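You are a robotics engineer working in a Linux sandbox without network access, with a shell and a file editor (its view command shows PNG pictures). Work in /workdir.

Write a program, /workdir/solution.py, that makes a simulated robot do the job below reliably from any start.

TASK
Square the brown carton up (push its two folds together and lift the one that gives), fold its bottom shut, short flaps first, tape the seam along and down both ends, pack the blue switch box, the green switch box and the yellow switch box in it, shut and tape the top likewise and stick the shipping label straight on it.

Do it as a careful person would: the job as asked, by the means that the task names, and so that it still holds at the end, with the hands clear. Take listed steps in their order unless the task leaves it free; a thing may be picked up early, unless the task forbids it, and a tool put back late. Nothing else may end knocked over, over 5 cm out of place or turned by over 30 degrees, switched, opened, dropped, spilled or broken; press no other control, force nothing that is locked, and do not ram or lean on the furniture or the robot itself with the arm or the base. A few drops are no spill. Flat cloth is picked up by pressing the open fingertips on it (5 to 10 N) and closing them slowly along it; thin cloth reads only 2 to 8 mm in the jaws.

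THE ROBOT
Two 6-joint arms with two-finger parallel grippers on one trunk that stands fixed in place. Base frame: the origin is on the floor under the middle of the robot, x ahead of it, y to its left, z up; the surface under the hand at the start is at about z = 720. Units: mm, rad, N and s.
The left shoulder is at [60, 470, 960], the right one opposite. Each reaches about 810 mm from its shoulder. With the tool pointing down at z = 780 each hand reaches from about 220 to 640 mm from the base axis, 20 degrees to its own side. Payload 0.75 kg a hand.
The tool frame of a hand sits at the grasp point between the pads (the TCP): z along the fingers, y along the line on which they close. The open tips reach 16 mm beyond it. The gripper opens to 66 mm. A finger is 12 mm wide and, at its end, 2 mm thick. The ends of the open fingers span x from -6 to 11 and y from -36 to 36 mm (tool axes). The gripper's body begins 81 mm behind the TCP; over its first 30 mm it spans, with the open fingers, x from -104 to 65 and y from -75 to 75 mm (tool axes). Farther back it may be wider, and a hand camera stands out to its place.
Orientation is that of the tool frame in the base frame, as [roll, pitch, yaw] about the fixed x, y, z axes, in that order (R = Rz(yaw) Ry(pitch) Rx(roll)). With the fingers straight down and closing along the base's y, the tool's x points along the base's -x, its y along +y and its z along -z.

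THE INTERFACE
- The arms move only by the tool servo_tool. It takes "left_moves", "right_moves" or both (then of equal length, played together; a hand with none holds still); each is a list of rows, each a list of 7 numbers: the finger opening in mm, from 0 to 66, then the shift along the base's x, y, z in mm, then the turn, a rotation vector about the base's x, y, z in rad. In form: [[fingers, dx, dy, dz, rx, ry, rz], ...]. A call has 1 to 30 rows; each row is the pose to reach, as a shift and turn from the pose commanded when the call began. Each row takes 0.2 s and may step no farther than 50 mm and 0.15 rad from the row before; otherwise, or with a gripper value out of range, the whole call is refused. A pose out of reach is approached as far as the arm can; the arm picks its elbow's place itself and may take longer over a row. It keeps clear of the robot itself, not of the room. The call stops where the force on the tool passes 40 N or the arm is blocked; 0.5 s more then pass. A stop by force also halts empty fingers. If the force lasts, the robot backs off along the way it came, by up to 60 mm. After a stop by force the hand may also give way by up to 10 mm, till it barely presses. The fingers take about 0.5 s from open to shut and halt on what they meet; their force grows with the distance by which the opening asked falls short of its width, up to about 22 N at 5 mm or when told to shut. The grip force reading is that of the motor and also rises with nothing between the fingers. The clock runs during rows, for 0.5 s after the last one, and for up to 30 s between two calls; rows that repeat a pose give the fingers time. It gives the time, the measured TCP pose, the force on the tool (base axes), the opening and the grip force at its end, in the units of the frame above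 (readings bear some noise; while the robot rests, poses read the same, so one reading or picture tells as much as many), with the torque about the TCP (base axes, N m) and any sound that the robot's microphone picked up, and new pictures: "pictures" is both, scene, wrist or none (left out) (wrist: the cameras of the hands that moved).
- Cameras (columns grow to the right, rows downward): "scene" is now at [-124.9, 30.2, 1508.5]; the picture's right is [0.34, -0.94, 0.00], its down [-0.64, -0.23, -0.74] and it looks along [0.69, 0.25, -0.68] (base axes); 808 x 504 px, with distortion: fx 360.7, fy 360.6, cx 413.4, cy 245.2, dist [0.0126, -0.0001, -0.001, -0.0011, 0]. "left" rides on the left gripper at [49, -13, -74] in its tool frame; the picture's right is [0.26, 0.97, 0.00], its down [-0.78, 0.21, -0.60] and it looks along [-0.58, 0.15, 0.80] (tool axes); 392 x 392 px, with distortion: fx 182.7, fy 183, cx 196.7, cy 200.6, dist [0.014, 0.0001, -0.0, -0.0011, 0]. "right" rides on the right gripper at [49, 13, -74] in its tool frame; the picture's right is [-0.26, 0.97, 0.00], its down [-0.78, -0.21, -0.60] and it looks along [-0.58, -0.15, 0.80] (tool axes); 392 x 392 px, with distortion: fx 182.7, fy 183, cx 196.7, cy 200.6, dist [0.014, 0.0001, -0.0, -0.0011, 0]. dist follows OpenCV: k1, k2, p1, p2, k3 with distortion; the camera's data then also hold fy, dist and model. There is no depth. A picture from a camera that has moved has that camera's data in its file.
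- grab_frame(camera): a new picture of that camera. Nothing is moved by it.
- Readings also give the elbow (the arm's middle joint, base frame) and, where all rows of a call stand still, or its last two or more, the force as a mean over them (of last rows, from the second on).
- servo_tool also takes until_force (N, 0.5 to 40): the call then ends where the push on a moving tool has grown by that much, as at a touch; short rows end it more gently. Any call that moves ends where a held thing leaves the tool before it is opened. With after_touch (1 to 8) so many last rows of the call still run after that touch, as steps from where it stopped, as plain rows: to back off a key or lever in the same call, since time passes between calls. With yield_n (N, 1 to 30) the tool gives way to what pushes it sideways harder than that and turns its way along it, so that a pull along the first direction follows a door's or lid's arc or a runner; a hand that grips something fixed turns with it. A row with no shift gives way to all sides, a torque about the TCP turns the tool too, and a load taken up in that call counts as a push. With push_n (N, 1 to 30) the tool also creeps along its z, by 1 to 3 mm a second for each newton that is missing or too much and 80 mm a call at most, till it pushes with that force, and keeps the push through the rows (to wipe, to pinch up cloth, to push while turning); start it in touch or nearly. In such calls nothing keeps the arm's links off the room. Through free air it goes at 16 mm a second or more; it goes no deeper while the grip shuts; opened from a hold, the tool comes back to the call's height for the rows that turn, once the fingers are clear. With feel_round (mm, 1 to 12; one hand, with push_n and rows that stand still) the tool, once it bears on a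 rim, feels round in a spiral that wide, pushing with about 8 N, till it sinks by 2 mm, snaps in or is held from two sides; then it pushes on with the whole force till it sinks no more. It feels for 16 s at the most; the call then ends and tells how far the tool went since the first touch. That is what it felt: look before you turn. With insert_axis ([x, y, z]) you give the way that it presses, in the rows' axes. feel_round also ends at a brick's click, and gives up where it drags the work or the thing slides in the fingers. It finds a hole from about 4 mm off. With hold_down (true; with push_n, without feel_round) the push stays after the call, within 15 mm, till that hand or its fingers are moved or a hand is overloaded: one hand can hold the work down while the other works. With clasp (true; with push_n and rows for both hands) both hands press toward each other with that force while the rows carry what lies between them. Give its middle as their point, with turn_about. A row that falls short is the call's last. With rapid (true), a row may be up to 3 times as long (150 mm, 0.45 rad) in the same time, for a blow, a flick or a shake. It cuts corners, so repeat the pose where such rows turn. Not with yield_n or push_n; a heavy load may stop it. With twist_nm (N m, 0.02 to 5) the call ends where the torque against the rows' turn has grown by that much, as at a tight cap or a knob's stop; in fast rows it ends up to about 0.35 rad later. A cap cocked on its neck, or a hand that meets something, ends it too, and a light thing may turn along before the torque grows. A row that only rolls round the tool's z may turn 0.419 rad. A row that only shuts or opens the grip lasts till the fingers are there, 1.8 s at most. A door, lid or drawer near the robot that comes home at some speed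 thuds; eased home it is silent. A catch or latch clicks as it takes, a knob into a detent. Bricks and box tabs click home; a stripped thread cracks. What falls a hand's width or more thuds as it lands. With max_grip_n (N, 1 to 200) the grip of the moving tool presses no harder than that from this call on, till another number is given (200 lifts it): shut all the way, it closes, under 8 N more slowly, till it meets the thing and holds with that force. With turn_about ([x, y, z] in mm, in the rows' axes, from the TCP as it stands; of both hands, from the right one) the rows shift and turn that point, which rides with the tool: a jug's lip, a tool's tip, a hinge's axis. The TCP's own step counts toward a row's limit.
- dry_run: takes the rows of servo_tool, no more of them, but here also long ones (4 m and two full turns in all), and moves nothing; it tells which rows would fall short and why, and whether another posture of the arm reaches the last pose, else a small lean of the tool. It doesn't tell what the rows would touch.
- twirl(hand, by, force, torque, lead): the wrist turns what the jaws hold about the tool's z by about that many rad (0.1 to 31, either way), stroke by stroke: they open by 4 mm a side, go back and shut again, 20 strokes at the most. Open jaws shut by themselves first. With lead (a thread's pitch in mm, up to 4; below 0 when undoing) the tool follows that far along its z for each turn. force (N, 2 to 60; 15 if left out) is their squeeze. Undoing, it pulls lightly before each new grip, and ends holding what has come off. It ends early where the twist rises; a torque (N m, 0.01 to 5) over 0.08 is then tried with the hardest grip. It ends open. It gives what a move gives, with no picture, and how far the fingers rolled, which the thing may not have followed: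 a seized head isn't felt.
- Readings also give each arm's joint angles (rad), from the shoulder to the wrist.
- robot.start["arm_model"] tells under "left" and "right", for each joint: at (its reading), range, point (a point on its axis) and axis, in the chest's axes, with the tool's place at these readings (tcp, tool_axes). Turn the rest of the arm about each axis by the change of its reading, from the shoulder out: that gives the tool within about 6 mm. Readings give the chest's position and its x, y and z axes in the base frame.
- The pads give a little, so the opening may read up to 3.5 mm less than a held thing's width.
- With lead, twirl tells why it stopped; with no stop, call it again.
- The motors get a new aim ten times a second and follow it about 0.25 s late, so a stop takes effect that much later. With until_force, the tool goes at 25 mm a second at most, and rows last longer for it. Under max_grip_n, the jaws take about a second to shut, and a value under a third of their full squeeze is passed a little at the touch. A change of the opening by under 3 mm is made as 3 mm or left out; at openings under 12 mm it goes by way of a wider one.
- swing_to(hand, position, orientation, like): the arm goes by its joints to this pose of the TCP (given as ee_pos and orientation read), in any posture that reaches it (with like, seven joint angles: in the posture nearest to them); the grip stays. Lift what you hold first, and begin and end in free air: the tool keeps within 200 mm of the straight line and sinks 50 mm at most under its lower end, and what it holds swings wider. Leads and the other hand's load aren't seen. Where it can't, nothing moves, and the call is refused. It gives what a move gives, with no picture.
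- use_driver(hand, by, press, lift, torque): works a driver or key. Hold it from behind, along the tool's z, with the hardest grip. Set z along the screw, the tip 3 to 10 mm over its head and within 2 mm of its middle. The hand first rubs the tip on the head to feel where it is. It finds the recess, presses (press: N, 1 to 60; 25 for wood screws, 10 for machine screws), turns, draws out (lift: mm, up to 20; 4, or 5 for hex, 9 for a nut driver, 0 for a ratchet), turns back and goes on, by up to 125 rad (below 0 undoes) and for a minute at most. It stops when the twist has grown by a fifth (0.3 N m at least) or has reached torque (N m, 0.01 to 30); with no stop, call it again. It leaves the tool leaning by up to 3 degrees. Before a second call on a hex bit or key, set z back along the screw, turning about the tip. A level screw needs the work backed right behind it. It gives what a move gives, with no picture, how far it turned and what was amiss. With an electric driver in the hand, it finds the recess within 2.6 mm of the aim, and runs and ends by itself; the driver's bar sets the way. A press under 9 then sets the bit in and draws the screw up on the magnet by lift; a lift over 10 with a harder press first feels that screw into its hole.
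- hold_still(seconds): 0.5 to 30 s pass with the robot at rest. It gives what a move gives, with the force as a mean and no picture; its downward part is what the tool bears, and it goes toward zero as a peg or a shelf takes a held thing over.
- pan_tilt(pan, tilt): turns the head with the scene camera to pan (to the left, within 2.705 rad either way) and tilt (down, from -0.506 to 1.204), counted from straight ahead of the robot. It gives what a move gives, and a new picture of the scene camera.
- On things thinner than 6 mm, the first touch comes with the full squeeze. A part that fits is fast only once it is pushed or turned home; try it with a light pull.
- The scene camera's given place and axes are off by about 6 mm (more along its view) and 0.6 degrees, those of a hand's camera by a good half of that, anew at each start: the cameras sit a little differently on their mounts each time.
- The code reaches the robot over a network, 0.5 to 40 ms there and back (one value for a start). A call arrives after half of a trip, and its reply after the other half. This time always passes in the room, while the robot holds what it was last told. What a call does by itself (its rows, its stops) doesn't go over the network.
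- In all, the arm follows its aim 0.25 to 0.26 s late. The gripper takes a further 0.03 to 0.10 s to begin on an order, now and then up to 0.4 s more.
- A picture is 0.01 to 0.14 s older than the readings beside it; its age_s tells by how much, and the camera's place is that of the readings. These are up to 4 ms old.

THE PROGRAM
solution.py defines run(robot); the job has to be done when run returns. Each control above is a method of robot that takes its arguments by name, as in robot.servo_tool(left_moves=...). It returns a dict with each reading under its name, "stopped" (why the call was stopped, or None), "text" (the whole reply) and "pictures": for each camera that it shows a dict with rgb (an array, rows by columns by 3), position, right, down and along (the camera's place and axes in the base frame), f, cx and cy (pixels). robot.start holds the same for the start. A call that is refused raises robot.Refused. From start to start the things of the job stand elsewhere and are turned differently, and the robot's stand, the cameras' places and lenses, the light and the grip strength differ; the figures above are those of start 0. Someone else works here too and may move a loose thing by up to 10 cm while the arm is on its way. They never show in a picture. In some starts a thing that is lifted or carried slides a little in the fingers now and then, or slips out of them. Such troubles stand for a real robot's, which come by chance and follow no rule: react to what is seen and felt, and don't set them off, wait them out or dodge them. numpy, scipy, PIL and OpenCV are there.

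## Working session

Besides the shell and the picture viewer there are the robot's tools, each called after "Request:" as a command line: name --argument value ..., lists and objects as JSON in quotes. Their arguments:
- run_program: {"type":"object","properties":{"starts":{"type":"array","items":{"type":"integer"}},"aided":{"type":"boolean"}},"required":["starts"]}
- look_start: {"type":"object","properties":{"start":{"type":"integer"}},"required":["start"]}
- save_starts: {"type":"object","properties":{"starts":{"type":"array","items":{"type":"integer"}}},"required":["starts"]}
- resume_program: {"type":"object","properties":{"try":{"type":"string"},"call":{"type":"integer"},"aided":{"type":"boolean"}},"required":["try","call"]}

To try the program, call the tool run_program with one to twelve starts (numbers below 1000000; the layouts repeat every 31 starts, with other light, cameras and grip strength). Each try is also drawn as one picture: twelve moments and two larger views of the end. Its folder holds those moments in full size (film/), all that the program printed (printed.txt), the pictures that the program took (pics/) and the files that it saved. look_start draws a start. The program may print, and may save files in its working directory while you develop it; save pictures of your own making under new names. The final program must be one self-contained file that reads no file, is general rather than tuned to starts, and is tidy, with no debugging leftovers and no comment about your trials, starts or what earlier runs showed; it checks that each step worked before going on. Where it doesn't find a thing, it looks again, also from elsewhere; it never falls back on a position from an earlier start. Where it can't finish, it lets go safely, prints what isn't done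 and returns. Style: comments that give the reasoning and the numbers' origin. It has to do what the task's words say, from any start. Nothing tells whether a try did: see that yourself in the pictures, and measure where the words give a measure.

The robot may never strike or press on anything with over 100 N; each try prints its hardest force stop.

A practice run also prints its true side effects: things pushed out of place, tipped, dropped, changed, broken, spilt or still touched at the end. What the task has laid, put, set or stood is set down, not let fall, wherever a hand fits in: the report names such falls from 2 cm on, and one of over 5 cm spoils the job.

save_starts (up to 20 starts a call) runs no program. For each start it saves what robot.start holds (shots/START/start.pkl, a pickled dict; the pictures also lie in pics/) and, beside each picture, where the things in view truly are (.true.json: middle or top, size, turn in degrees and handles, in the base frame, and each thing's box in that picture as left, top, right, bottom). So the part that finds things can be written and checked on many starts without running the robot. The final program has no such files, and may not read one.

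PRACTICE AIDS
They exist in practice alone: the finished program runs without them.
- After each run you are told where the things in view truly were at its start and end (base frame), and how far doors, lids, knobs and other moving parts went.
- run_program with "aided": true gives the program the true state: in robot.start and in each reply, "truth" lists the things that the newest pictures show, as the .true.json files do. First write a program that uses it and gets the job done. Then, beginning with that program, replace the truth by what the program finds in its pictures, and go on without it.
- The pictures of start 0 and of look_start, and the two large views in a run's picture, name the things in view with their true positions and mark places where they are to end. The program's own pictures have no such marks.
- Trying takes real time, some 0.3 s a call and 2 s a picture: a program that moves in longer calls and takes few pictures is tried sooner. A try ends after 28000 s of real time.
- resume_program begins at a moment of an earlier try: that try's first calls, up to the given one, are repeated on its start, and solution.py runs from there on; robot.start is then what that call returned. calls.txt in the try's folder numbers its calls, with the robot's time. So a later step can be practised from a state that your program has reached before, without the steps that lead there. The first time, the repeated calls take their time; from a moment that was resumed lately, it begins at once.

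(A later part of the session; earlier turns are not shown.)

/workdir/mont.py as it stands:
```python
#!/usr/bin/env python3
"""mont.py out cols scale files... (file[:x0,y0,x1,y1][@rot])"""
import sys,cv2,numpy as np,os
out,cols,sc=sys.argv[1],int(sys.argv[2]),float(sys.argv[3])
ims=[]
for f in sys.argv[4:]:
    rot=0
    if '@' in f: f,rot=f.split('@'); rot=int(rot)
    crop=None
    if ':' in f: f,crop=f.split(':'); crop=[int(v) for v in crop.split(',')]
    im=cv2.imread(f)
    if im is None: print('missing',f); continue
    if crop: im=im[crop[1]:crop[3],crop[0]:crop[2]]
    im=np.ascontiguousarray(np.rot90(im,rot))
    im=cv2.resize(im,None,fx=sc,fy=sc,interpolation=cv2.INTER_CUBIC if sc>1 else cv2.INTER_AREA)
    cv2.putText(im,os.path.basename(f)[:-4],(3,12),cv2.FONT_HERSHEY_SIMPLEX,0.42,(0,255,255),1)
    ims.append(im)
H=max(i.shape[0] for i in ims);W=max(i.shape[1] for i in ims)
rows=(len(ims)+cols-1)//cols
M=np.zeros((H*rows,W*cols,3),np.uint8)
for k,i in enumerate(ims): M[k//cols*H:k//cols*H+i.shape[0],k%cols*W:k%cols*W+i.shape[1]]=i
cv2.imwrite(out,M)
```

```bash
cd /workdir; cat src/c_vision.py src/d_things.py
```

```text
# ----------------------------------------------------------------------------------------------
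# Seeing.  Things are sets of blocks of known size; their outlines are fitted to colour edges.
# ----------------------------------------------------------------------------------------------
# Colour as (log R/G, log G/B), which shading hardly changes, and its spread over lights and cameras.
HUES = {"carton": ((0.22, 0.37), 0.13), "blue": ((-0.62, -0.68), 0.38), "green": ((-0.95, 0.62), 0.42),
        "yellow": ((0.22, 1.3), 0.5), "red": ((1.0, 0.12), 0.38), "roll": ((0.42, 0.72), 0.2)}


class Camera:
    """A picture and where it was taken from."""

    def __init__(self, picture, rig, name):
        self.name, self.rgb, self.maps = name, picture["rgb"], {}
        self.focal, self.centre = vec(picture["f"], picture["fy"]), vec(picture["cx"], picture["cy"])
        self.lens = np.array(picture["dist"], float)
        u, _, v = np.linalg.svd(np.column_stack([picture["right"], picture["down"], picture["along"]]))
        self.given = (np.array(picture["position"], float), u @ v)
        if name == "scene":
            self.place(rig.head)
        else:
            arm = getattr(rig, name)
            self.joints = arm.read()
            self.in_tool = compose(invert(forward(name, self.joints)), self.given)
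            self.place(arm.mount, arm.offset)

    def place(self, error, offset=None):
        """Put the camera where these errors of its mount and of the arm's joints have it."""
        p, R = self.given if offset is None else self.in_tool
        self.p, self.R = p + error[:3], from_rotvec(error[3:]) @ R
        if offset is not None:
            self.p, self.R = compose(forward(self.name, self.joints + offset), (self.p, self.R))
        return self

    def _distort(self, xy):
        x, y, (k1, k2, p1, p2, k3) = xy[..., 0], xy[..., 1], self.lens
        r2 = np.minimum(x * x + y * y, 9)
        gain = 1 + r2 * (k1 + r2 * (k2 + r2 * k3))
        return np.stack([x * gain + 2 * p1 * x * y + p2 * (r2 + 2 * x * x),
                         y * gain + 2 * p2 * x * y + p1 * (r2 + 2 * y * y)], -1)

    def project(self, points):
        local = (np.asarray(points, float) - self.p) @ self.R
        return self._distort(local[..., :2] / np.maximum(local[..., 2:], 1e-3)) * self.focal + self.centre

    def rays(self, pixels):
        wanted = (np.asarray(pixels, float) - self.centre) / self.focal
        xy = wanted
        for _ in range(4):
            xy = xy + wanted - self._distort(xy)
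        return np.concatenate([xy, np.ones_like(xy[..., :1])], -1) @ self.R.T

    def shows(self, pixels, rim=3):
        size = vec(*self.rgb.shape[1::-1])
        return ((pixels >= rim) & (pixels <= size - 1 - rim)).all(-1)

    def map(self, name):
        """Brightness ("light"), or how like a named colour each pixel is, from 0 to 1."""
        if name not in self.maps:
            if name == "light":
                result = self.rgb.max(2)
            elif name == "hue":
                logs = np.log(cv2.GaussianBlur(self.rgb.astype(np.float32), (0, 0), 0.6) + 8)
                result = logs[..., :2] - logs[..., 1:]
            else:
                hue, spread = HUES[name]
                away = self.map("hue") - np.float32(hue)
                if name == "yellow":           # only too little blue sets it apart from brown
                    away = np.dstack([2.5 * away[..., 0], np.minimum(away[..., 1], 0)])
                result = np.clip(1.2 - np.linalg.norm(away, axis=-1) / (2 * spread), 0, 1)
            self.maps[name] = result.astype(np.float32)
        return self.maps[name]

    def sample(self, name, pixels):
        pixels = np.clip(pixels, -10, 2000).astype(np.float32)
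        flat = pixels.ndim == 2
        values = cv2.remap(self.map(name), pixels[None] if flat else pixels, None, cv2.INTER_LINEAR)
        return values[0] if flat else values

    def at(self, name, points):
        return self.sample(name, self.project(points))


class Shape:
    """Blocks of one colour: centres, and axes as columns that are half a side long."""

    def __init__(self, colour, centres, axes):
        self.colour, self.centres, self.axes = colour, np.array(centres, float), np.array(axes, float)

    def posed(self, pose):
        return Shape(self.colour, pose[0] + self.centres @ pose[1].T, pose[1] @ self.axes)

    def points(self, block, local):
        return self.centres[block] + np.einsum("nij,nj->ni", self.axes[block], local)

    def depth(self, origin, rays):
        """How far along each ray the shape is met; infinite where it is missed."""
        back = np.linalg.inv(self.axes)
        start = np.einsum("nij,nj->ni", back, origin - self.centres)
        way = np.einsum("nij,mj->mni", back, rays)
        way = np.where(np.abs(way) < 1e-12, 1e-12, way)
        a, b = (-1 - start) / way, (1 - start) / way
        enter, leave = np.minimum(a, b).max(-1), np.maximum(a, b).min(-1)
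        return np.where((enter < leave) & (enter > 0), enter, np.inf).min(1)

    def outline(self, camera, spacing=8.0):
        """Points of the outline in the picture: their block, place in it, pixel and outward normal."""
        blocks, places, tangents = [], [], []
        eyes = np.linalg.solve(self.axes, (camera.p - self.centres)[..., None])[..., 0]
        for n, eye in enumerate(eyes):
            for k, i, j in ((0, 1, 2), (1, 2, 0), (2, 0, 1)):
                half = norm(self.axes[n][:, k])
                count = int(2 * half / spacing)
                for si, sj in ((1, 1), (1, -1), (-1, 1), (-1, -1)):
                    if count and (si * eye[i] > 1) != (sj * eye[j] > 1):
                        local = np.empty((count, 3))
                        local[:, k], local[:, i], local[:, j] = (np.arange(count) + 0.5) / count * 2 - 1, si, sj
                        blocks += [n] * count
                        places.append(local)
                        tangents.append(np.tile(self.axes[n][:, k] / half, (count, 1)))
        blocks, places = np.array(blocks), np.vstack(places)
        points = self.points(blocks, places)
        pixels = camera.project(points)
        normals = (camera.project(points + np.vstack(tangents)) - pixels)[:, ::-1] * (1, -1)
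        inward = camera.project(points + 0.01 * (self.centres[blocks] - points)) - pixels
        normals *= (-np.sign((inward * normals).sum(1)) / (np.linalg.norm(normals, axis=1) + 1e-9))[:, None]
        keep = ((points - camera.p) @ camera.R[:, 2] > 20) & camera.shows(pixels)
        for out in (0.15, 2.5):            # an edge with more of the shape just beyond it shows no contrast
            keep[keep] = np.isinf(self.depth(camera.p, camera.rays(pixels[keep] + out * normals[keep])))
        return blocks[keep], places[keep], pixels[keep], normals[keep]


def block(colour, size, centre=(0, 0, 0)):
    return Shape(colour, [centre], [np.diag(size) / 2])


def find_edges(camera, colour, pixels, normals, reach):
    """Along each normal, where the colour ends.  Ends against black are the arms in the way."""
    steps = np.arange(-reach - 3, reach + 3.01, 0.5)
    line = pixels[:, None] + normals[:, None] * steps[None, :, None]
    light, shown = camera.sample("light", line), camera.shows(line, 0)
    kernel = np.float32([[0.4, 0.6, 0.8, 1, 1, 1, 0, -1, -1, -1, -0.8, -0.6, -0.4]]) / 4.8
    drop = cv2.filter2D(camera.sample(colour, line), -1, kernel)[:, 6:-6]
    drop = drop * shown[:, 12:] * shown[:, :-12]
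    if colour != "dark":
        drop = drop * (light[:, 12:] > np.maximum(0.5 * light[:, :-12], 45))
    steps = steps[6:-6]
    best = np.argmax(drop * (1 - 0.4 * (steps / reach) ** 2), 1)
    inner, row = np.clip(best, 1, len(steps) - 2), np.arange(len(best))
    a, b, c = drop[row, inner - 1], drop[row, inner], drop[row, inner + 1]
    fine = np.clip(0.5 * (a - c) / np.minimum(a - 2 * b + c, -1e-6), -1, 1)
    return steps[inner] + 0.5 * fine, (b > 0.25) & (best == inner) & (a > 0) & (c > 0)


class Fit:
    """Adjusts numbers till the outlines of scene(numbers), a list of (camera, shape), lie on the
    pictures' edges.  `spread` is how far each number may well be from `prior`."""

    def __init__(self, scene, start, spread, reaches=(16, 10, 6, 4, 3), prior=None, spacing=8.0):
        x, spread = np.array(start, float), np.array(spread, float)
        prior = x.copy() if prior is None else np.array(prior, float)
        for reach in reaches:
            matches, self.expected = [], 0
            for camera, shape in scene(x):
                blocks, places, pixels, normals = shape.outline(camera, spacing)
                if len(pixels):
                    self.expected += len(pixels)
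                    away, found = find_edges(camera, shape.colour, pixels, normals, reach)
                    pixels = pixels + normals * away[:, None]
                    blocks, places, pixels, normals = blocks[found], places[found], pixels[found], normals[found]
                matches.append((blocks, places, pixels, normals))

            def misses(numbers):
                return np.concatenate([((camera.project(shape.points(b, local)) - pixels) * normals).sum(1)
                                       for (camera, shape), (b, local, pixels, normals) in zip(scene(numbers), matches)])

            miss = misses(x)
            slope = np.stack([(misses(x + step * 1e-3) - miss) * 1e3 for step in np.diag(spread)], 1)
            scale, change = max(reach / 5, 0.6), np.zeros(len(x))
            for round_ in range(8):        # false matches fade out by their weights
                weight = (1 + ((miss + slope @ change) / (scale * (3 if round_ < 2 else 1.5))) ** 2) ** -2 / (2 * scale) ** 2
                normal = slope.T @ (slope * weight[:, None]) + np.eye(len(x))
                change = -np.linalg.solve(normal, slope.T @ (weight * miss) + (x - prior) / spread)
            x = x + change * spread
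        self.x, self.matches = x, matches
        self.doubt = np.sqrt(np.diag(np.linalg.inv(normal))) * spread
        self.misses = miss + slope @ change
        self.hits = int((np.abs(self.misses) < 1.2).sum())
        self.share = self.hits / max(self.expected, 1)
        scene(x)
# ----------------------------------------------------------------------------------------------
# The things of the job, with the sizes measured on them.
# ----------------------------------------------------------------------------------------------
# Carton frame: origin in the middle of the front wall (the long wall that lies on the bench at
# first), x along it toward the right wall, y toward the top, z toward the back wall.
LENGTH, WIDTH, HEIGHT, FLAP, CARD = 220.0, 160.0, 102.0, 80.0, 3.5
FLAT = 2 * DEG                     # corner angle of the folded carton; squared it is 90 degrees
FRONT, LEFT, BACK, RIGHT = range(4)
BOX = vec(115, 52, 46)
BOXES = ("blue", "green", "yellow")


def carton_walls(corner):
    """Middle, direction, inward normal, half length and half height of each wall.  The short
    flaps are creased 4 mm lower than the long ones, which close over them."""
    along, inward = vec(np.cos(corner), 0, np.sin(corner)), vec(np.sin(corner), 0, -np.cos(corner))
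    layer = (Z - inward) * CARD / 2 * np.cos(corner)
    return [(np.zeros(3), X, Z, LENGTH / 2, HEIGHT / 2),
            (-LENGTH / 2 * X + WIDTH / 2 * along + layer, along, inward, WIDTH / 2, HEIGHT / 2 - 4),
            (WIDTH * along + layer, X, -Z, LENGTH / 2, HEIGHT / 2),
            (LENGTH / 2 * X + WIDTH / 2 * along, along, -inward, WIDTH / 2, HEIGHT / 2 - 4)]


def carton_shape(corner, flaps=np.zeros(8)):
    """Flap angles count inward from in line with the wall: the bottom's four, then the top's."""
    walls = carton_walls(corner)
    centres = [middle for middle, *_ in walls]
    axes = [np.column_stack([along * half, Y * high, inward * CARD / 2]) for _, along, inward, half, high in walls]
    for n, angle in enumerate(flaps):
        (middle, along, inward, half, high), end = walls[n % 4], Y * (1 if n > 3 else -1)
        out, face = end * np.cos(angle) + inward * np.sin(angle), inward * np.cos(angle) - end * np.sin(angle)
        centres.append(middle + end * high + out * FLAP / 2)
        axes.append(np.column_stack([along * (half - 3), out * FLAP / 2, face * CARD / 2]))
    return Shape("carton", centres, axes)


def on_bench(place, height=0.0):
    """The pose of (x, y, heading) at this height over the bench."""
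    return vec(place[0], place[1], BENCH + height), rot_z(place[2])


def flat_shape(place):
    return FLAT_SHAPE.posed(on_bench(place, CARD / 2))


def box_shape(colour, place, lift=0.0):
    return block(colour, BOX).posed(on_bench(place, BOX[2] / 2 + lift))


FLAT_SHAPE = carton_shape(FLAT)
```

```bash
cd /workdir; cat src/e_find.py src/f_survey.py dev/harness.py
```

```text
# ----------------------------------------------------------------------------------------------
# Finding things anywhere on the bench: templates are slid over a view from straight above.
# ----------------------------------------------------------------------------------------------
AREA = ((120.0, 820.0), (-860.0, 560.0))       # x and y of all the bench that a hand can reach


def from_above(camera, name, height, cell):
    xs, ys = (np.arange(*span, cell) for span in AREA)
    return camera.at(name, np.stack([*np.meshgrid(xs, ys, indexing="ij"), np.full((len(xs), len(ys)), height)], -1))


def search(layers, template, radius, cell, angles):
    """Best (x, y, heading) and score.  template(u, v) gives a weight for each layer."""
    half = int(radius / cell)
    dx, dy = np.meshgrid(*[np.arange(-half, half + 1) * cell] * 2, indexing="ij")
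    best = (-np.inf, None)
    for angle in angles:
        c, s = np.cos(angle), np.sin(angle)
        total = sum(cv2.filter2D(layer, -1, weights.astype(np.float32), borderType=cv2.BORDER_CONSTANT)
                    for layer, weights in zip(layers, template(c * dx + s * dy, c * dy - s * dx)))
        i, j = np.unravel_index(np.argmax(total), total.shape)
        if total[i, j] > best[0]:
            best = (float(total[i, j]), vec(AREA[0][0] + i * cell, AREA[1][0] + j * cell, angle))
    return best[1], best[0]


def rectangle(u, v, length, width):
    return ((np.abs(u) < length / 2) & (np.abs(v) < width / 2)).astype(float)


def mean_of(mask):
    return mask / max(mask.sum(), 1)


def find_flat_carton(camera):
    """(x, y, heading) of the folded carton, or None."""
    cell, length, width = 5.0, LENGTH + WIDTH, HEIGHT + 2 * FLAP
    brown = from_above(camera, "carton", BENCH + 10, cell)
    # Black is the robot in front of the bench, and speaks neither for nor against.
    vote = (2 * np.clip(1.3 * brown, 0, 1) - 1) * (from_above(camera, "light", BENCH + 10, cell) > 85)

    def template(u, v):
        inside = rectangle(u, v, length, width)
        return [(2 * inside - rectangle(u, v, length + 40, width + 40)) / inside.sum()]

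    middle, score = search([vote.astype(np.float32)], template, 265, cell, np.arange(0, 180, 3) * DEG)
    if score < 0.5:
        return None
    fits = []
    for angle in (middle[2], middle[2] - np.pi):
        start = vec(*(middle[:2] - WIDTH / 2 * level(angle)[:2]), angle)
        place = Fit(lambda x: [(camera, flat_shape(x))], start, (10, 10, 0.05), (8, 5, 3)).x
        # The dark slots between the flaps lie off the middle, and tell one end from the other.
        p, R = on_bench(place, 12)
        ys = np.r_[-125:-55:4, 55:125:4]
        light = camera.at("light", p + np.array([[(x, y, 0) for y in ys] for x in np.arange(34.0, 67)]) @ R.T).mean(1)
        fits.append((light.min() / np.median(light), place))
    return min(fits, key=lambda f: f[0])[1]


def find_box(camera, colour):
    """(x, y, heading) of a switch box on the bench, or None: a coloured top with a pale label."""
    cell, top = 3.0, BENCH + BOX[2]
    coloured = from_above(camera, colour, top, cell)
    light = from_above(camera, "light", top, cell)
    pale = (np.linalg.norm(from_above(camera, "hue", top, cell) - 0.05, axis=-1) < 0.3) & (light > 90)

    def template(u, v):
        face, label = rectangle(u, v, BOX[0], BOX[1]), rectangle(u, v, 80, 40)
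        ends = face * (np.abs(u) > 42)
        round_ = rectangle(u, v, BOX[0] + 40, BOX[1] + 40) - rectangle(u, v, BOX[0] + 8, BOX[1] + 8)
        return [mean_of(ends) + 0.4 * mean_of(face - label - ends > 0) - 0.6 * mean_of(label) - 0.8 * mean_of(round_),
                0.3 * mean_of(label) - 0.3 * mean_of(ends)]

    place, score = search([coloured, pale.astype(np.float32)], template, 95, cell, np.arange(0, 180, 6) * DEG)
    if score < 0.45:
        return None
    return Fit(lambda x: [(camera, box_shape(colour, x))], place, (6, 6, 0.08), (4, 3, 3), spacing=5).x
# ----------------------------------------------------------------------------------------------
# The survey.  The hands are up to 6 degrees and 2 cm from where they read, so each first looks at
# the carton and the boxes from all sides; the errors are those that make all pictures agree.
# ----------------------------------------------------------------------------------------------
PARKED = vec(-0.35, -0.45, 1.95, 0, 1.45, 0)       # drawn back and turned out, off the head's view
HEAD = {"pan": -0.15, "tilt": 0.9}                 # shows all of the bench that the hands reach
# Azimuth from the shoulder's, dip, roll and distance: a set in which no two errors look alike.
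VIEWS = ((-50, 50, -80, 440), (50, 70, 80, 340), (-25, 90, 80, 340), (50, 110, 80, 340),
         (25, 110, 0, 260), (-50, 110, -80, 340), (50, 70, 40, 440), (-25, 70, -80, 340))
VIEW_SPOT = {"left": vec(400, 70, BENCH), "right": vec(410, -170, BENCH)}
CAMERA_AT, CAMERA_ALONG = vec(49, 0, -74), vec(-0.58, 0, 0.81)
ARM_SPREAD = np.r_[vec(1.5, 0.7, 0.7, 2.5, 1.5, 2.5) * DEG, [3.5] * 3, [0.3 * DEG] * 3]
HEAD_SPREAD = np.r_[[6.0] * 3, [0.5 * DEG] * 3]


def park(rig, *arms):
    rig.swing({arm: PARKED for arm in arms or rig.arms})


def viewing(spot, R, distance):
    """The pose with this rotation whose camera looks at the spot."""
    return spot - R @ (CAMERA_AT + distance * CAMERA_ALONG), R


def find_parts(camera):
    places = {colour: find_box(camera, colour) for colour in BOXES}
    places["carton"] = find_flat_carton(camera)
    return {name: place for name, place in places.items() if place is not None}


def part_shape(name, place):
    return flat_shape(place) if name == "carton" else box_shape(name, place)


def take_views(rig, arm):
    spot, s, views = VIEW_SPOT[arm.side], SIDE[arm.side], []
    for azimuth, dip, roll, distance in VIEWS:
        R = aim(heading(spot - shoulder(arm.side)) / DEG + s * azimuth, dip, s * roll)
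        rig.swing({arm: inverse(arm.side, *viewing(spot, R, distance))}, rest=1)
        views.append(rig.look(arm.side))
    park(rig, arm)
    return views


def calibrate(rig, scene, views, places):
    """Fit the cameras' and joints' errors together with the places of the things."""
    errors = {}
    for side, cameras in views.items():
        shapes = [part_shape(*item) for item in places.items()]
        errors[side] = Fit(lambda x: [(camera.place(x[6:], x[:6]), shape) for camera in cameras for shape in shapes],
                           np.zeros(12), ARM_SPREAD, (40, 28, 20, 14, 10), spacing=14).x

    def everything(x):
        cameras = [scene.place(x[:6])] + [camera.place(x[at + 6:at + 12], x[at:at + 6])
                                          for side, at in (("left", 6), ("right", 18)) for camera in views[side]]
        shapes = [part_shape(name, place) for name, place in zip(places, x[30:].reshape(-1, 3))]
        return [(camera, shape) for camera in cameras for shape in shapes]

    seen = np.concatenate(list(places.values()))
    fit = Fit(everything, np.r_[np.zeros(6), errors["left"], errors["right"], seen],
              np.r_[HEAD_SPREAD, ARM_SPREAD, ARM_SPREAD, [30, 30, 0.1] * len(places)],
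              (12, 8, 6, 4, 3), prior=np.r_[np.zeros(30), seen])
    rig.head = fit.x[:6]
    for arm, error in zip(rig.arms, (fit.x[6:18], fit.x[18:30])):
        arm.goal = arm.goal - arm.offset + error[:6]
        arm.offset, arm.mount = error[:6], error[6:]
    return fit, dict(zip(places, fit.x[30:].reshape(-1, 3)))


def survey(rig):
    for arm in rig.arms:
        rig.resync(arm)
    park(rig)
    rig.call("pan_tilt", **HEAD)
    after = find_parts(rig.look())
    for _ in range(3):
        before, views = after, {arm.side: take_views(rig, arm) for arm in rig.arms}
        scene = rig.look()
        after = find_parts(scene)
        # Only what lay still all the while is of use.
        still = {name: place for name, place in after.items()
                 if name in before and norm(place[:2] - before[name][:2]) < 3}
        if "carton" in still:
            fit, places = calibrate(rig, scene, views, still)
            if fit.share > 0.4:
                return fit, places
    raise Failed("the hands' cameras could not be matched with the head's")
import pickle as _pk, glob as _glob, os as _os, time as _time, traceback as _tb
np.set_printoptions(suppress=True,precision=1,linewidth=220)
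def say(*a):
    with open('log.txt','a') as f: print(*a,file=f)
class DevRig(Rig):
    def __init__(s,robot):
        super().__init__(robot); s.n=0; s.mem={}; s.truth={}; s.pend=None; s.t0=_time.time()
        s.note(robot.start)
        if RESUME:
            f=sorted(_glob.glob(f'/workdir/runs/{RESUME[0].rstrip("/")}/state_{RESUME[1]:03d}.pkl'))[0]
            arms,s.head,s.mem=_pk.load(open(f,'rb')); s.n=RESUME[1]
            for a,d in zip(s.arms,arms): a.__dict__.update(d)
    def note(s,r):
        for t in r.get('truth') or []: s.truth[t['name'].replace('brown carton','c').replace(' switch box','')]=dict(t,n=s.n)
    def state(s): return ([{k:v for k,v in a.__dict__.items() if k!='rig'} for a in s.arms],s.head,s.mem)
    def save(s): _pk.dump(s.state(),open(f'state_{s.n:03d}.pkl','wb'))
    def call(s,name,**kw):
        s.save(); r=super().call(name,**kw); s.n+=1; s.note(r); s.reply=r
        rec={k:v for k,v in r.items() if k not in('pictures',)}; rec.update(n=s.n,what=name,reading={k:v for k,v in s.reading.items() if k not in('pictures','text','truth','arm_model')})
        rec['cams']={c:{k:v for k,v in p.items() if k!='rgb'} for c,p in (r.get('pictures') or {}).items()}
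        for c,p in (r.get('pictures') or {}).items(): cv2.imwrite(f'c{s.n:03d}_{c}.png',p['rgb'][:,:,::-1])
        with open('log.pkl','ab') as f: _pk.dump(rec,f)
        for l in r['text'].split('\n'):
            if 'sound' in l or 'heard' in l or 'short' in l or 'left the' in l: say('   !',l[:200])
        return r
    def play(s,rows,*a,**kw):
        ok=super().play(rows,*a,**kw)
        for arm in rows:
            p,R=arm.pose; t,T=arm.target
            say(f"#{s.n} t{s.reading['time_s']} {arm.side[0]} tip{arm.tip} e{p-t} a{to_rotvec(R@T.T)/DEG} F{arm.force} w{arm.width}",(s.reply['stopped'] or '')[:90])
        s.save(); return ok
    def T(s,*names,fresh=True):
        o=[]
        for k,t in sorted(s.truth.items()):
            if (not names or any(k==n or (n[-1]=='*' and n[:-1] in k) for n in names)) and (not fresh or t['n']==s.n):
                if 'now' in t: o.append(f"{''.join(w[:2] for w in k.split()[1:3])}={t['now']:.0f}")
                else: o.append(f"{k}{[int(v) for v in t.get('centre',t.get('top'))]} yaw{t['yaw']:.0f} tilt{t.get('tilt')}")
        say(f'   T#{s.n}',' '.join(o))
    def snap(s,*cams):
        out=[s.look(c) for c in cams or ('scene',)]; return out[0]
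def overlay(name,camera,shapes,fit=None,sc=2):
    im=cv2.resize(np.ascontiguousarray(camera.rgb[:,:,::-1]),None,fx=sc,fy=sc,interpolation=cv2.INTER_CUBIC)
    for sh in shapes:
        for u in sh.outline(camera,3)[2]: cv2.circle(im,tuple(int(v) for v in np.round((u+.5)*sc-.5)),0,(255,0,255),-1)
    if name: cv2.imwrite(name,im)
    return im
def run(robot):
    rig=DevRig(robot)
    try: main(rig)
    except Exception:
        say(_tb.format_exc()); print(_tb.format_exc()[-500:])
    rig.save(); say('real time',round(_time.time()-rig.t0),'cpu',round(_time.process_time()))
def tcp(tip,R,*o): return (np.asarray(tip,float)-R@TIP,R,*o)
def ang(rig,cam='scene'):
    c=rig.look(cam); rig.T('c','c *'); return c
def goto(rig,goals):
    rig.swing({a:a.solve(*g[:2]) for a,g in goals.items()})
def brief(rig,cam='scene'):
    c=rig.look(cam); t=rig.truth; f=lambda k:('%.0f'%t[k]['now'] if k in t and t[k]['n']==rig.n else '?')
    w=[t[k]['now'] if 'back' not in k else 180-t[k]['now'] for k in ('c left wall','c right wall','c back wall') if k in t and t[k]['n']==rig.n]
    b=t.get('c'); 
    say(f'   T#{rig.n} wall',w[:1],'bottom FLBR',*[f(f'c {s} bottom flap') for s in('front','left','back','right')],'top',*[f(f'c {s} top flap') for s in('front','left','back','right')],
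        (b['centre'],b['yaw'],b['tilt']) if b and b['n']==rig.n else '')
    rig.wall=w[0] if w else None
    return c
def tpose(rig,shift=(4,1,0)):
    """true pose of the carton from the truth list (needs a picture just before)"""
    t=rig.truth; P=[];Q=[]; f=lambda k:k in t and t[k]['n']==rig.n
    w=[t[k]['now'] if 'back' not in k else 180-t[k]['now'] for k in ('c left wall','c right wall','c back wall') if f(k)]
    w=w[0]*DEG if w else np.pi/2; names=('front','left','back','right')
    fl=[t[f'c {s} {e} flap']['now']*DEG if f(f'c {s} {e} flap') else 0 for e in('bottom','top') for s in names]
    sh=carton_shape(w,fl)
    for k,c in zip(['c']+[f'c {s} wall' for s in names[1:]]+[f'c {s} {e} flap' for e in('bottom','top') for s in names],sh.centres):
        if f(k): P.append(c);Q.append(t[k]['centre'])
    P,Q=np.array(P),np.array(Q); R=Rotation.align_vectors(Q-Q.mean(0),P-P.mean(0))[0].as_matrix()
    return (Q.mean(0)-R@P.mean(0)+shift,R),w,fl
def gun_truth(rig,cam='scene'):
    rig.look(cam); t=rig.truth.get('red tape gun')
    say(f'   G#{rig.n}',{k:v for k,v in t.items() if k not in('name','box')} if t else None); return t
```

View /workdir/start0/pics/000_scene.png

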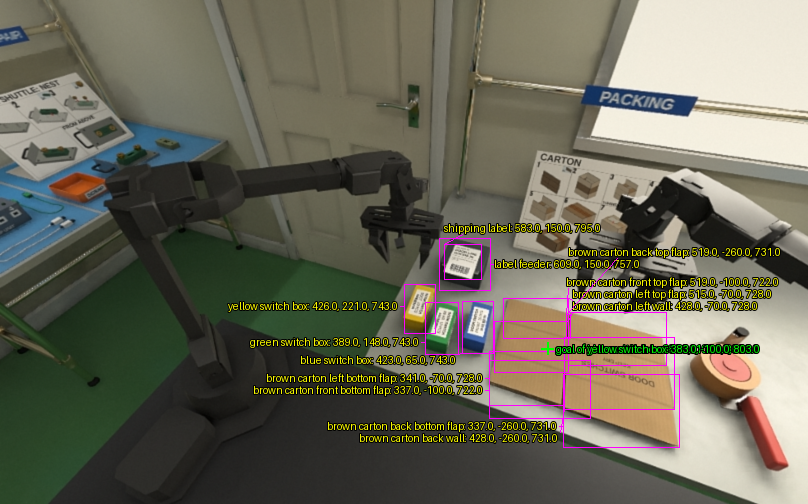

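```bash
cd /workdir; ls shots/1 shots/1/pics; cat shots/1/pics/*scene*.true.json | head -c 5000; echo; cat dev/s4.py dev/s2.py dev/s3.py show.sh; ls runs/020_start1 runs/020_start1/film; cat runs/020_start1/log.txt
```

```text
shots/1:
pics
start.pkl

shots/1/pics:
000_left.json
000_left.png
000_left.true.json
000_right.json
000_right.png
000_right.true.json
000_scene.json
000_scene.png
000_scene.true.json
{"time_s": 0.0, "things": [{"name": "blue switch box", "centre": [446.0, 123.0, 743.0], "size": [115.0, 52.0, 46.0], "yaw": 10.0, "tilt": 0, "foot_top_z": [720.0, 766.0], "box": [314, 163, 347, 212]}, {"name": "brown carton inside", "top": [331.0, -77.0, 803.0], "size": [208.0, 148.0], "yaw": -87.0}, {"name": "green switch box", "centre": [434.0, 207.0, 743.0], "size": [115.0, 52.0, 46.0], "yaw": 2.0, "tilt": 0, "foot_top_z": [720.0, 766.0], "box": [284, 171, 312, 221]}, {"name": "yellow switch box", "centre": [428.0, 296.0, 743.0], "size": [115.0, 52.0, 46.0], "yaw": 9.0, "tilt": 0, "foot_top_z": [720.0, 766.0], "box": [245, 177, 278, 228]}, {"name": "shipping label", "centre": [609.0, 221.0, 795.0], "size": [76.0, 114.0, 0.0], "yaw": -105.0, "tilt": 0, "foot_top_z": [794.0, 796.0], "box": [265, 114, 306, 148]}, {"name": "brown carton left wall", "centre": [373.0, -44.0, 728.0], "moves": "turns", "axis": [-1.0, -0.06, 0.0], "pivot": [378.0, -124.0, 729.0], "now": 2.0, "shut_open": [90.0, 0.0], "box": [364, 185, 433, 227]}, {"name": "brown carton left bottom flap", "centre": [286.0, -49.0, 728.0], "handles": [[255.0, -77.0, 729.0]], "moves": "turns", "axis": [0.06, -1.0, 0.03], "pivot": [327.0, -47.0, 728.0], "now": 0.0, "shut_open": [90.0, 0.0], "box": [372, 214, 440, 255]}, {"name": "brown carton front bottom flap", "centre": [284.0, -80.0, 722.0], "handles": [[250.0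, -46.0, 722.0]], "moves": "turns", "axis": [-0.06, 1.0, 0.0], "pivot": [325.0, -77.0, 722.0], "now": 0.0, "shut_open": [90.0, 0.0], "box": [377, 217, 464, 257]}, {"name": "brown carton left top flap", "centre": [461.0, -39.0, 728.0], "handles": [[493.0, -37.0, 728.0]], "moves": "turns", "axis": [-0.06, 1.0, -0.03], "pivot": [420.0, -42.0, 728.0], "now": 0.0, "shut_open": [90.0, 0.0], "box": [362, 162, 423, 196]}, {"name": "brown carton front top flap", "centre": [466.0, -69.0, 722.0], "handles": [[499.0, -67.0, 722.0]], "moves": "turns", "axis": [0.06, -1.0, 0.0], "pivot": [426.0, -71.0, 722.0], "now": 0.0, "shut_open": [90.0, 0.0], "box": [363, 162, 425, 185]}, {"name": "brown carton back wall", "centre": [385.0, -234.0, 731.0], "moves": "turns", "axis": [-1.0, -0.06, 0.0], "pivot": [391.0, -344.0, 729.0], "now": 178.0, "shut_open": [90.0, 0.0], "box": [424, 169, 517, 216]}, {"name": "brown carton back bottom flap", "centre": [293.0, -239.0, 731.0], "handles": [[263.0, -277.0, 731.0]], "moves": "turns", "axis": [0.06, -1.0, 0.0], "pivot": [334.0, -237.0, 731.0], "now": 0.0, "shut_open": [90.0, 0.0], "box": [435, 200, 527, 243]}, {"name": "brown carton back top flap", "centre": [476.0, -229.0, 731.0], "handles": [[508.0, -227.0, 731.0]], "moves": "turns", "axis": [-0.06, 1.0, 0.0], "pivot": [435.0, -231.0, 731.0], "now": 0.0, "shut_open": [90.0, 0.0], "box": [419, 147, 503, 183]}, {"name": "label feeder", "centre": [634.0, 214.0, 757.0], "size": [120.0, 118.0, 75.0], "yaw": -105.0, "tilt": 0, "foot_top_z": [720.0, 795.0], "box": [262, 108, 321, 159]}]}
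ROLLER=vec(-183.5,-37,8)
def gpose(c,t,phi):
    u=-Z*np.cos(phi*DEG)+t*np.sin(phi*DEG); w=np.cross(Z,t); R=np.column_stack([-u,np.cross(w,u),-w]); return c-R@ROLLER,R
def main(rig):
    L,A=rig.arms; t=level(170*DEG)
    c=vec(490,-230,733+12)+140*t
    for s,h,phi in ((20,15,15),(50,30,15),(50,30,40),(60,40,60),(60,50,80),(60,120,60)):
        rig.move({A:[gpose(c+s*t+h*Z,t,phi)]},60); gun_truth(rig,'right'); rig.snap('left'); rig.snap()
def main(rig):
    L,Rr=rig.arms
    p,R=Rr.pose; rig.move({Rr:[(p+vec(0,-10,50),R)],L:[(L.target[0]+vec(0,25,60),L.target[1])]}); brief(rig)
    rig.move({Rr:[(p+vec(0,-40,90),R)],L:[(L.target[0]+vec(0,25,130),L.target[1])]}); 
    for a in rig.arms: rig.resync(a)
    brief(rig); (p0,Rc),w,fl=tpose(rig); say(p0,w/DEG)
    W=lambda *v:p0+Rc@vec(*v); az=heading(Rc[:,0])/DEG
    L.opening=Rr.opening=0
    def hands(a,r=60,out=4):
        o={}
        for arm,s in ((L,-1),(Rr,1)):
            a_=a*DEG; tip=W(s*(110-r*np.sin(a_)+out*np.cos(a_)),-47-r*np.cos(a_)-out*np.sin(a_),110)
            o[arm]=tcp(tip,aim(az+(25 if s<0 else 150),35,90*0))
        return o
    P=lambda *hs:{a:[h[a] for h in hs] for a in rig.arms}
    h=hands(0,60,30); goto(rig,{a:(v[0]+Z*100,v[1]) for a,v in h.items()}); rig.move(P(h))
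    for a in (15,30,50):
        rig.move(P(hands(a)),60); brief(rig)
    rig.move(P(hands(25),hands(0)),60); brief(rig)
    for a in (50,70,90):
        rig.move(P(hands(a-20),hands(a)),60); brief(rig)
    rig.move(P(hands(60),hands(30)),60); brief(rig)
def main(rig):
    A=rig.right; A.opening=0
    for R,tip in ((aim(0,90),vec(380,-620,720)),(aim(10,50,90),vec(520,-620,720))):
        goto(rig,{A:tcp(tip+120*Z,R)}); rig.move({A:[tcp(tip+20*Z,R)]}); rig.move({A:[tcp(tip,R)]},50)
        for dz in (4,8,12,16,20): rig.move({A:[tcp(tip-dz*Z,R)]},50)
        for d in (X,Y):
            for k in (4,8,12,6,0,-6,-12,-6,0): rig.move({A:[tcp(tip-20*Z+k*d,R)]},50)
        for dz in (15,10,5,0): rig.move({A:[tcp(tip-dz*Z,R)]},50)
        rig.move({A:[tcp(tip+120*Z,R)]})
#!/bin/bash
# show.sh RUN [cols scale crop] : log + montage of scene pictures
d=$(ls -d /workdir/runs/$1* | head -1); cut -c1-${W:-175} $d/log.txt | tail -${N:-60}
python3 /workdir/mont.py /workdir/v/a.png ${2:-4} ${3:-1} $(ls $d/c*_scene.png | tail -${M:-12} | sed "s/\$/:${4:-180,100,620,400}/")
runs/020_start1:
c087_right.png
c088_left.png
c089_scene.png
c091_right.png
c092_left.png
c093_scene.png
c095_right.png
c096_left.png
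c097_scene.png
c099_right.png
c100_left.png
c101_scene.png
c103_right.png
c104_left.png
c105_scene.png
c107_right.png
c108_left.png
c109_scene.png
calls.txt
film
film.png
log.pkl
log.txt
pics
printed.txt
solution.py
state_085.pkl
state_086.pkl
state_087.pkl
state_088.pkl
state_089.pkl
state_090.pkl
state_091.pkl
state_092.pkl
state_093.pkl
state_094.pkl
state_095.pkl
state_096.pkl
state_097.pkl
state_098.pkl
state_099.pkl
state_100.pkl
state_101.pkl
state_102.pkl
state_103.pkl
state_104.pkl
state_105.pkl
state_106.pkl
state_107.pkl
state_108.pkl
state_109.pkl

runs/020_start1/film:
00_77s.png
01_83s.png
02_89s.png
03_95s.png
04_101s.png
05_101s.png
06_103s.png
07_106s.png
08_108s.png
09_110s.png
10_113s.png
11_113s.png
#86 t101.9 r tip[ 416.8 -210.2  932.1] e[ 0.4 -1.3  2. ] a[-0.  -0.4  0.1] F[ 2.6 -0.7 -6.8] w21.7 
   G#87 {'centre': [413.0, -222.0, 881.0], 'size': [307.0, 125.0, 58.0], 'yaw': 162.0, 'tilt': 92, 'foot_top_z': [715.0, 1046.0], 'handles': [[420.0, -227.0, 975.0]], 'n': 87}
#90 t103.1 r tip[ 386.4 -203.8  945.7] e[-0.5 -0.1  0.7] a[-0.2 -0.3  0.1] F[ 2.3 -0.1 -7. ] w21.7 
   G#91 {'centre': [383.0, -216.0, 894.0], 'size': [307.0, 125.0, 58.0], 'yaw': 163.0, 'tilt': 92, 'foot_top_z': [729.0, 1060.0], 'handles': [[390.0, -221.0, 989.0]], 'n': 91}
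#94 t105.7 r tip[ 448.9 -214.5  892. ] e[-1.   0.3 -1.7] a[-0.2 -0.7  0.2] F[-2.9 -0.8 -2.4] w21.7 
   G#95 {'centre': [424.0, -222.0, 844.0], 'size': [307.0, 125.0, 58.0], 'yaw': 167.0, 'tilt': 92, 'foot_top_z': [685.0, 1003.0], 'handles': [[469.0, -234.0, 927.0]], 'n': 95}
#98 t107.9 r tip[ 477.  -222.9  851.9] e[ 5.5 -4.2  5.7] a[ 0.9 -0.4 -1. ] F[-0.1  0.   6.2] w21.7 
   G#99 {'centre': [437.0, -227.0, 813.0], 'size': [307.0, 125.0, 58.0], 'yaw': 166.0, 'tilt': 92, 'foot_top_z': [682.0, 945.0], 'handles': [[508.0, -246.0, 875.0]], 'n': 99}
#102 t110.1 r tip[ 490.2 -226.8  811.5] e[ 8.8 -6.4 20.1] a[ 2.2  1.4 -0.9] F[-8.7 -5.9 28.6] w23.5 
   G#103 {'centre': [434.0, -228.0, 795.0], 'size': [307.0, 125.0, 58.0], 'yaw': 167.0, 'tilt': 90, 'foot_top_z': [732.0, 858.0], 'handles': [[525.0, -249.0, 812.0]], 'n': 103}
#106 t113.2 r tip[ 472.  -218.7  926.9] e[ 0.9 -0.2  0.8] a[ 0.1 -1.6  0.5] F[ 3.7  0.4 -6.4] w21.7 
   G#107 {'centre': [431.0, -226.0, 886.0], 'size': [307.0, 125.0, 58.0], 'yaw': 170.0, 'tilt': 90, 'foot_top_z': [754.0, 1019.0], 'handles': [[501.0, -239.0, 950.0]], 'n': 107}
real time 38 cpu 1
```

```bash
cd /workdir; ls -la v pics | head -80; ls runs/002_start1 runs/018_start1 runs/019_start1 | head -120; cat runs/019_start1/log.txt | cut -c1-170; cat runs/020_start1/printed.txt | head -30
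```

```text
pics:
total 8
drwxr-xr-x 2 agent agent 4096 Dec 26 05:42 .
drwxr-xr-x 9 agent agent 4096 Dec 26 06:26 ..

v:
total 19604
drwxr-xr-x 2 agent agent    4096 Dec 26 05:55 .
drwxr-xr-x 9 agent agent    4096 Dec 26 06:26 ..
-rw-r--r-- 1 agent agent 1328525 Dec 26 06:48 a.png
-rw-r--r-- 1 agent agent  997817 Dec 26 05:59 b.png
-rw-r--r-- 1 agent agent 3605102 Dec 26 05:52 m0.png
-rw-r--r-- 1 agent agent 3488952 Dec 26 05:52 m12.png
-rw-r--r-- 1 agent agent 3479360 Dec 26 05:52 m18.png
-rw-r--r-- 1 agent agent 3235223 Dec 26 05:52 m24.png
-rw-r--r-- 1 agent agent  572490 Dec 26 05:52 m30.png
-rw-r--r-- 1 agent agent 3345051 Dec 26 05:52 m6.png
runs/002_start1:
pics

runs/018_start1:
c042_scene.png
c045_right.png
c047_right.png
c049_right.png
c051_right.png
c053_right.png
c055_right.png
c057_right.png
c058_scene.png
calls.txt
film
film.png
log.pkl
log.txt
pics
printed.txt
solution.py
state_041.pkl
state_042.pkl
state_043.pkl
state_044.pkl
state_045.pkl
state_046.pkl
state_047.pkl
state_048.pkl
state_049.pkl
state_050.pkl
state_051.pkl
state_052.pkl
state_053.pkl
state_054.pkl
state_055.pkl
state_056.pkl
state_057.pkl
state_058.pkl

runs/019_start1:
c061_right.png
c062_scene.png
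c067_left.png
c071_right.png
c072_left.png
c074_right.png
c075_left.png
c077_right.png
c078_left.png
c080_right.png
c081_left.png
c083_right.png
c084_left.png
c085_scene.png
calls.txt
film
film.png
log.pkl
log.txt
pics
printed.txt
solution.py
state_058.pkl
state_059.pkl
state_060.pkl
state_061.pkl
state_062.pkl
state_063.pkl
state_064.pkl
state_065.pkl
state_066.pkl
state_067.pkl
state_068.pkl
state_069.pkl
state_070.pkl
state_071.pkl
state_072.pkl
state_073.pkl
state_074.pkl
state_075.pkl
state_076.pkl
state_077.pkl
state_078.pkl
state_079.pkl
state_080.pkl
state_081.pkl
state_082.pkl
state_083.pkl
state_084.pkl
state_085.pkl
#59 t79.0 r tip[ 386.1 -402.5  968.8] e[-0.3  0.4  1.8] a[ 0.3 -0.5 -0.1] F[ 0.6 -0.6 -5.6] w21.7 
[ 0.2 -0.   1.9  0.   1.3  0.3] [  4.4  63.2 151.8 169.2 138.8 124.2]
#60 t83.3 r tip[ 573.4 -237.5 1004.2] e[-0.6 -0.8 -0.8] a[-0.3  0.  -0. ] F[-5.3 -0.5 -3.4] w21.7 
   G#61 {'centre': [571.0, -249.0, 954.0], 'size': [307.0, 125.0, 58.0], 'yaw': 162.0, 'tilt': 92, 'foot_top_z': [788.0, 1119.0], 'handles': [[578.0, -254.0, 1048.0]], 'n
#63 t88.2 l tip[373.7 -21.9 822.6] e[-6.3 -2.  -0.3] a[ 0.4  0.1 -0.3] F[-1.5  3.3  0.5] w66.0 
#64 t89.4 l tip[378.  -17.5 750. ] e[-2.   2.4  2. ] a[-0.1  0.5  0.4] F[-0.7  2.5  2.7] w66.0 
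#65 t90.4 l tip[378.1 -19.5 731.8] e[-1.7  0.5 -1.2] a[-0.2  1.1  0.2] F[-5.8  8.4 20.6] w65.9 
#66 t91.9 r tip[ 574.7 -237.3  929.6] e[ 0.8 -0.6 -0.4] a[-0.   0.2  0.1] F[-3.8  0.8 -2.4] w21.7 
#68 t92.8 r tip[ 574.7 -237.2  918.9] e[ 0.7 -0.5 -1.2] a[0.  0.2 0.2] F[-3.6 -0.6 -1.7] w21.7 
#69 t93.5 r tip[ 575.9 -237.3  918.7] e[ 1.9 -0.5  3.5] a[0.6 0.5 0.2] F[-2.8 -1.  -0.1] w21.7 
#70 t94.3 r tip[ 577.4 -238.6  915.7] e[ 3.3 -1.8  0.5] a[ 0.9  1.8 -0.3] F[0.1 0.4 5.4] w21.7 
   G#71 {'centre': [572.0, -249.0, 865.0], 'size': [307.0, 125.0, 58.0], 'yaw': 160.0, 'tilt': 93, 'foot_top_z': [698.0, 1031.0], 'handles': [[583.0, -256.0, 959.0]], 'n'
#73 t95.2 r tip[ 559.2 -234.9  916.5] e[-0.1 -0.8  1.4] a[ 0.4  1.5 -0.1] F[ 3.6 -0.2 -3.8] w21.7 
   G#74 {'centre': [555.0, -247.0, 866.0], 'size': [307.0, 125.0, 58.0], 'yaw': 162.0, 'tilt': 92, 'foot_top_z': [699.0, 1032.0], 'handles': [[565.0, -252.0, 960.0]], 'n'
#76 t96.6 r tip[ 536.4 -231.4  916.4] e[ 1.6 -1.6  1.3] a[ 0.4  1.8 -0.2] F[ 3.9 -0.1 -0.8] w21.7 
   G#77 {'centre': [531.0, -243.0, 865.0], 'size': [307.0, 125.0, 58.0], 'yaw': 163.0, 'tilt': 92, 'foot_top_z': [699.0, 1031.0], 'handles': [[542.0, -249.0, 959.0]], 'n'
#79 t98.5 r tip[ 487.3 -222.3  916.5] e[ 1.8 -1.2  1.4] a[ 0.3  1.8 -0.3] F[ 2.9 -0.2 -1.3] w21.7 
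   G#80 {'centre': [482.0, -234.0, 865.0], 'size': [307.0, 125.0, 58.0], 'yaw': 163.0, 'tilt': 92, 'foot_top_z': [699.0, 1031.0], 'handles': [[492.0, -239.0, 960.0]], 'n'
#82 t100.7 r tip[ 436.8 -214.1  916. ] e[ 0.5 -1.7  1. ] a[ 0.3  2.1 -0.2] F[ 3.1  0.  -0.7] w21.7 
   G#83 {'centre': [432.0, -226.0, 865.0], 'size': [307.0, 125.0, 58.0], 'yaw': 163.0, 'tilt': 92, 'foot_top_z': [699.0, 1031.0], 'handles': [[443.0, -231.0, 959.0]], 'n'
real time 53 cpu 1
```

```bash
cd /workdir; cat mont.py; python3 mont.py v/a.png 4 1.2 runs/018_start1/c0{45,47,49,51,53,55,57}_right.png runs/019_start1/c072_left.png; ls runs/002_start1/pics runs/004_start15/pics | head -30
```

```text
#!/usr/bin/env python3
"""mont.py out cols scale files... (file[:x0,y0,x1,y1][@rot])"""
import sys,cv2,numpy as np,os
out,cols,sc=sys.argv[1],int(sys.argv[2]),float(sys.argv[3])
ims=[]
for f in sys.argv[4:]:
    rot=0
    if '@' in f: f,rot=f.split('@'); rot=int(rot)
    crop=None
    if ':' in f: f,crop=f.split(':'); crop=[int(v) for v in crop.split(',')]
    im=cv2.imread(f)
    if im is None: print('missing',f); continue
    if crop: im=im[crop[1]:crop[3],crop[0]:crop[2]]
    im=np.ascontiguousarray(np.rot90(im,rot))
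    im=cv2.resize(im,None,fx=sc,fy=sc,interpolation=cv2.INTER_CUBIC if sc>1 else cv2.INTER_AREA)
    cv2.putText(im,os.path.basename(f)[:-4],(3,12),cv2.FONT_HERSHEY_SIMPLEX,0.42,(0,255,255),1)
    ims.append(im)
H=max(i.shape[0] for i in ims);W=max(i.shape[1] for i in ims)
rows=(len(ims)+cols-1)//cols
M=np.zeros((H*rows,W*cols,3),np.uint8)
for k,i in enumerate(ims): M[k//cols*H:k//cols*H+i.shape[0],k%cols*W:k%cols*W+i.shape[1]]=i
cv2.imwrite(out,M)
runs/002_start1/pics:
000_left.json
000_left.png
000_right.json
000_right.png
000_scene.json
000_scene.png

runs/004_start15/pics:
000_left.json
000_left.png
000_right.json
000_right.png
000_scene.json
000_scene.png
001_scene.json
001_scene.png
003_right.json
003_right.png
003_scene.json
003_scene.png
004_right.json
004_right.png
005_right.json
005_right.png
006_right.json
006_right.png
007_right.json
007_right.png
007_scene.json
```

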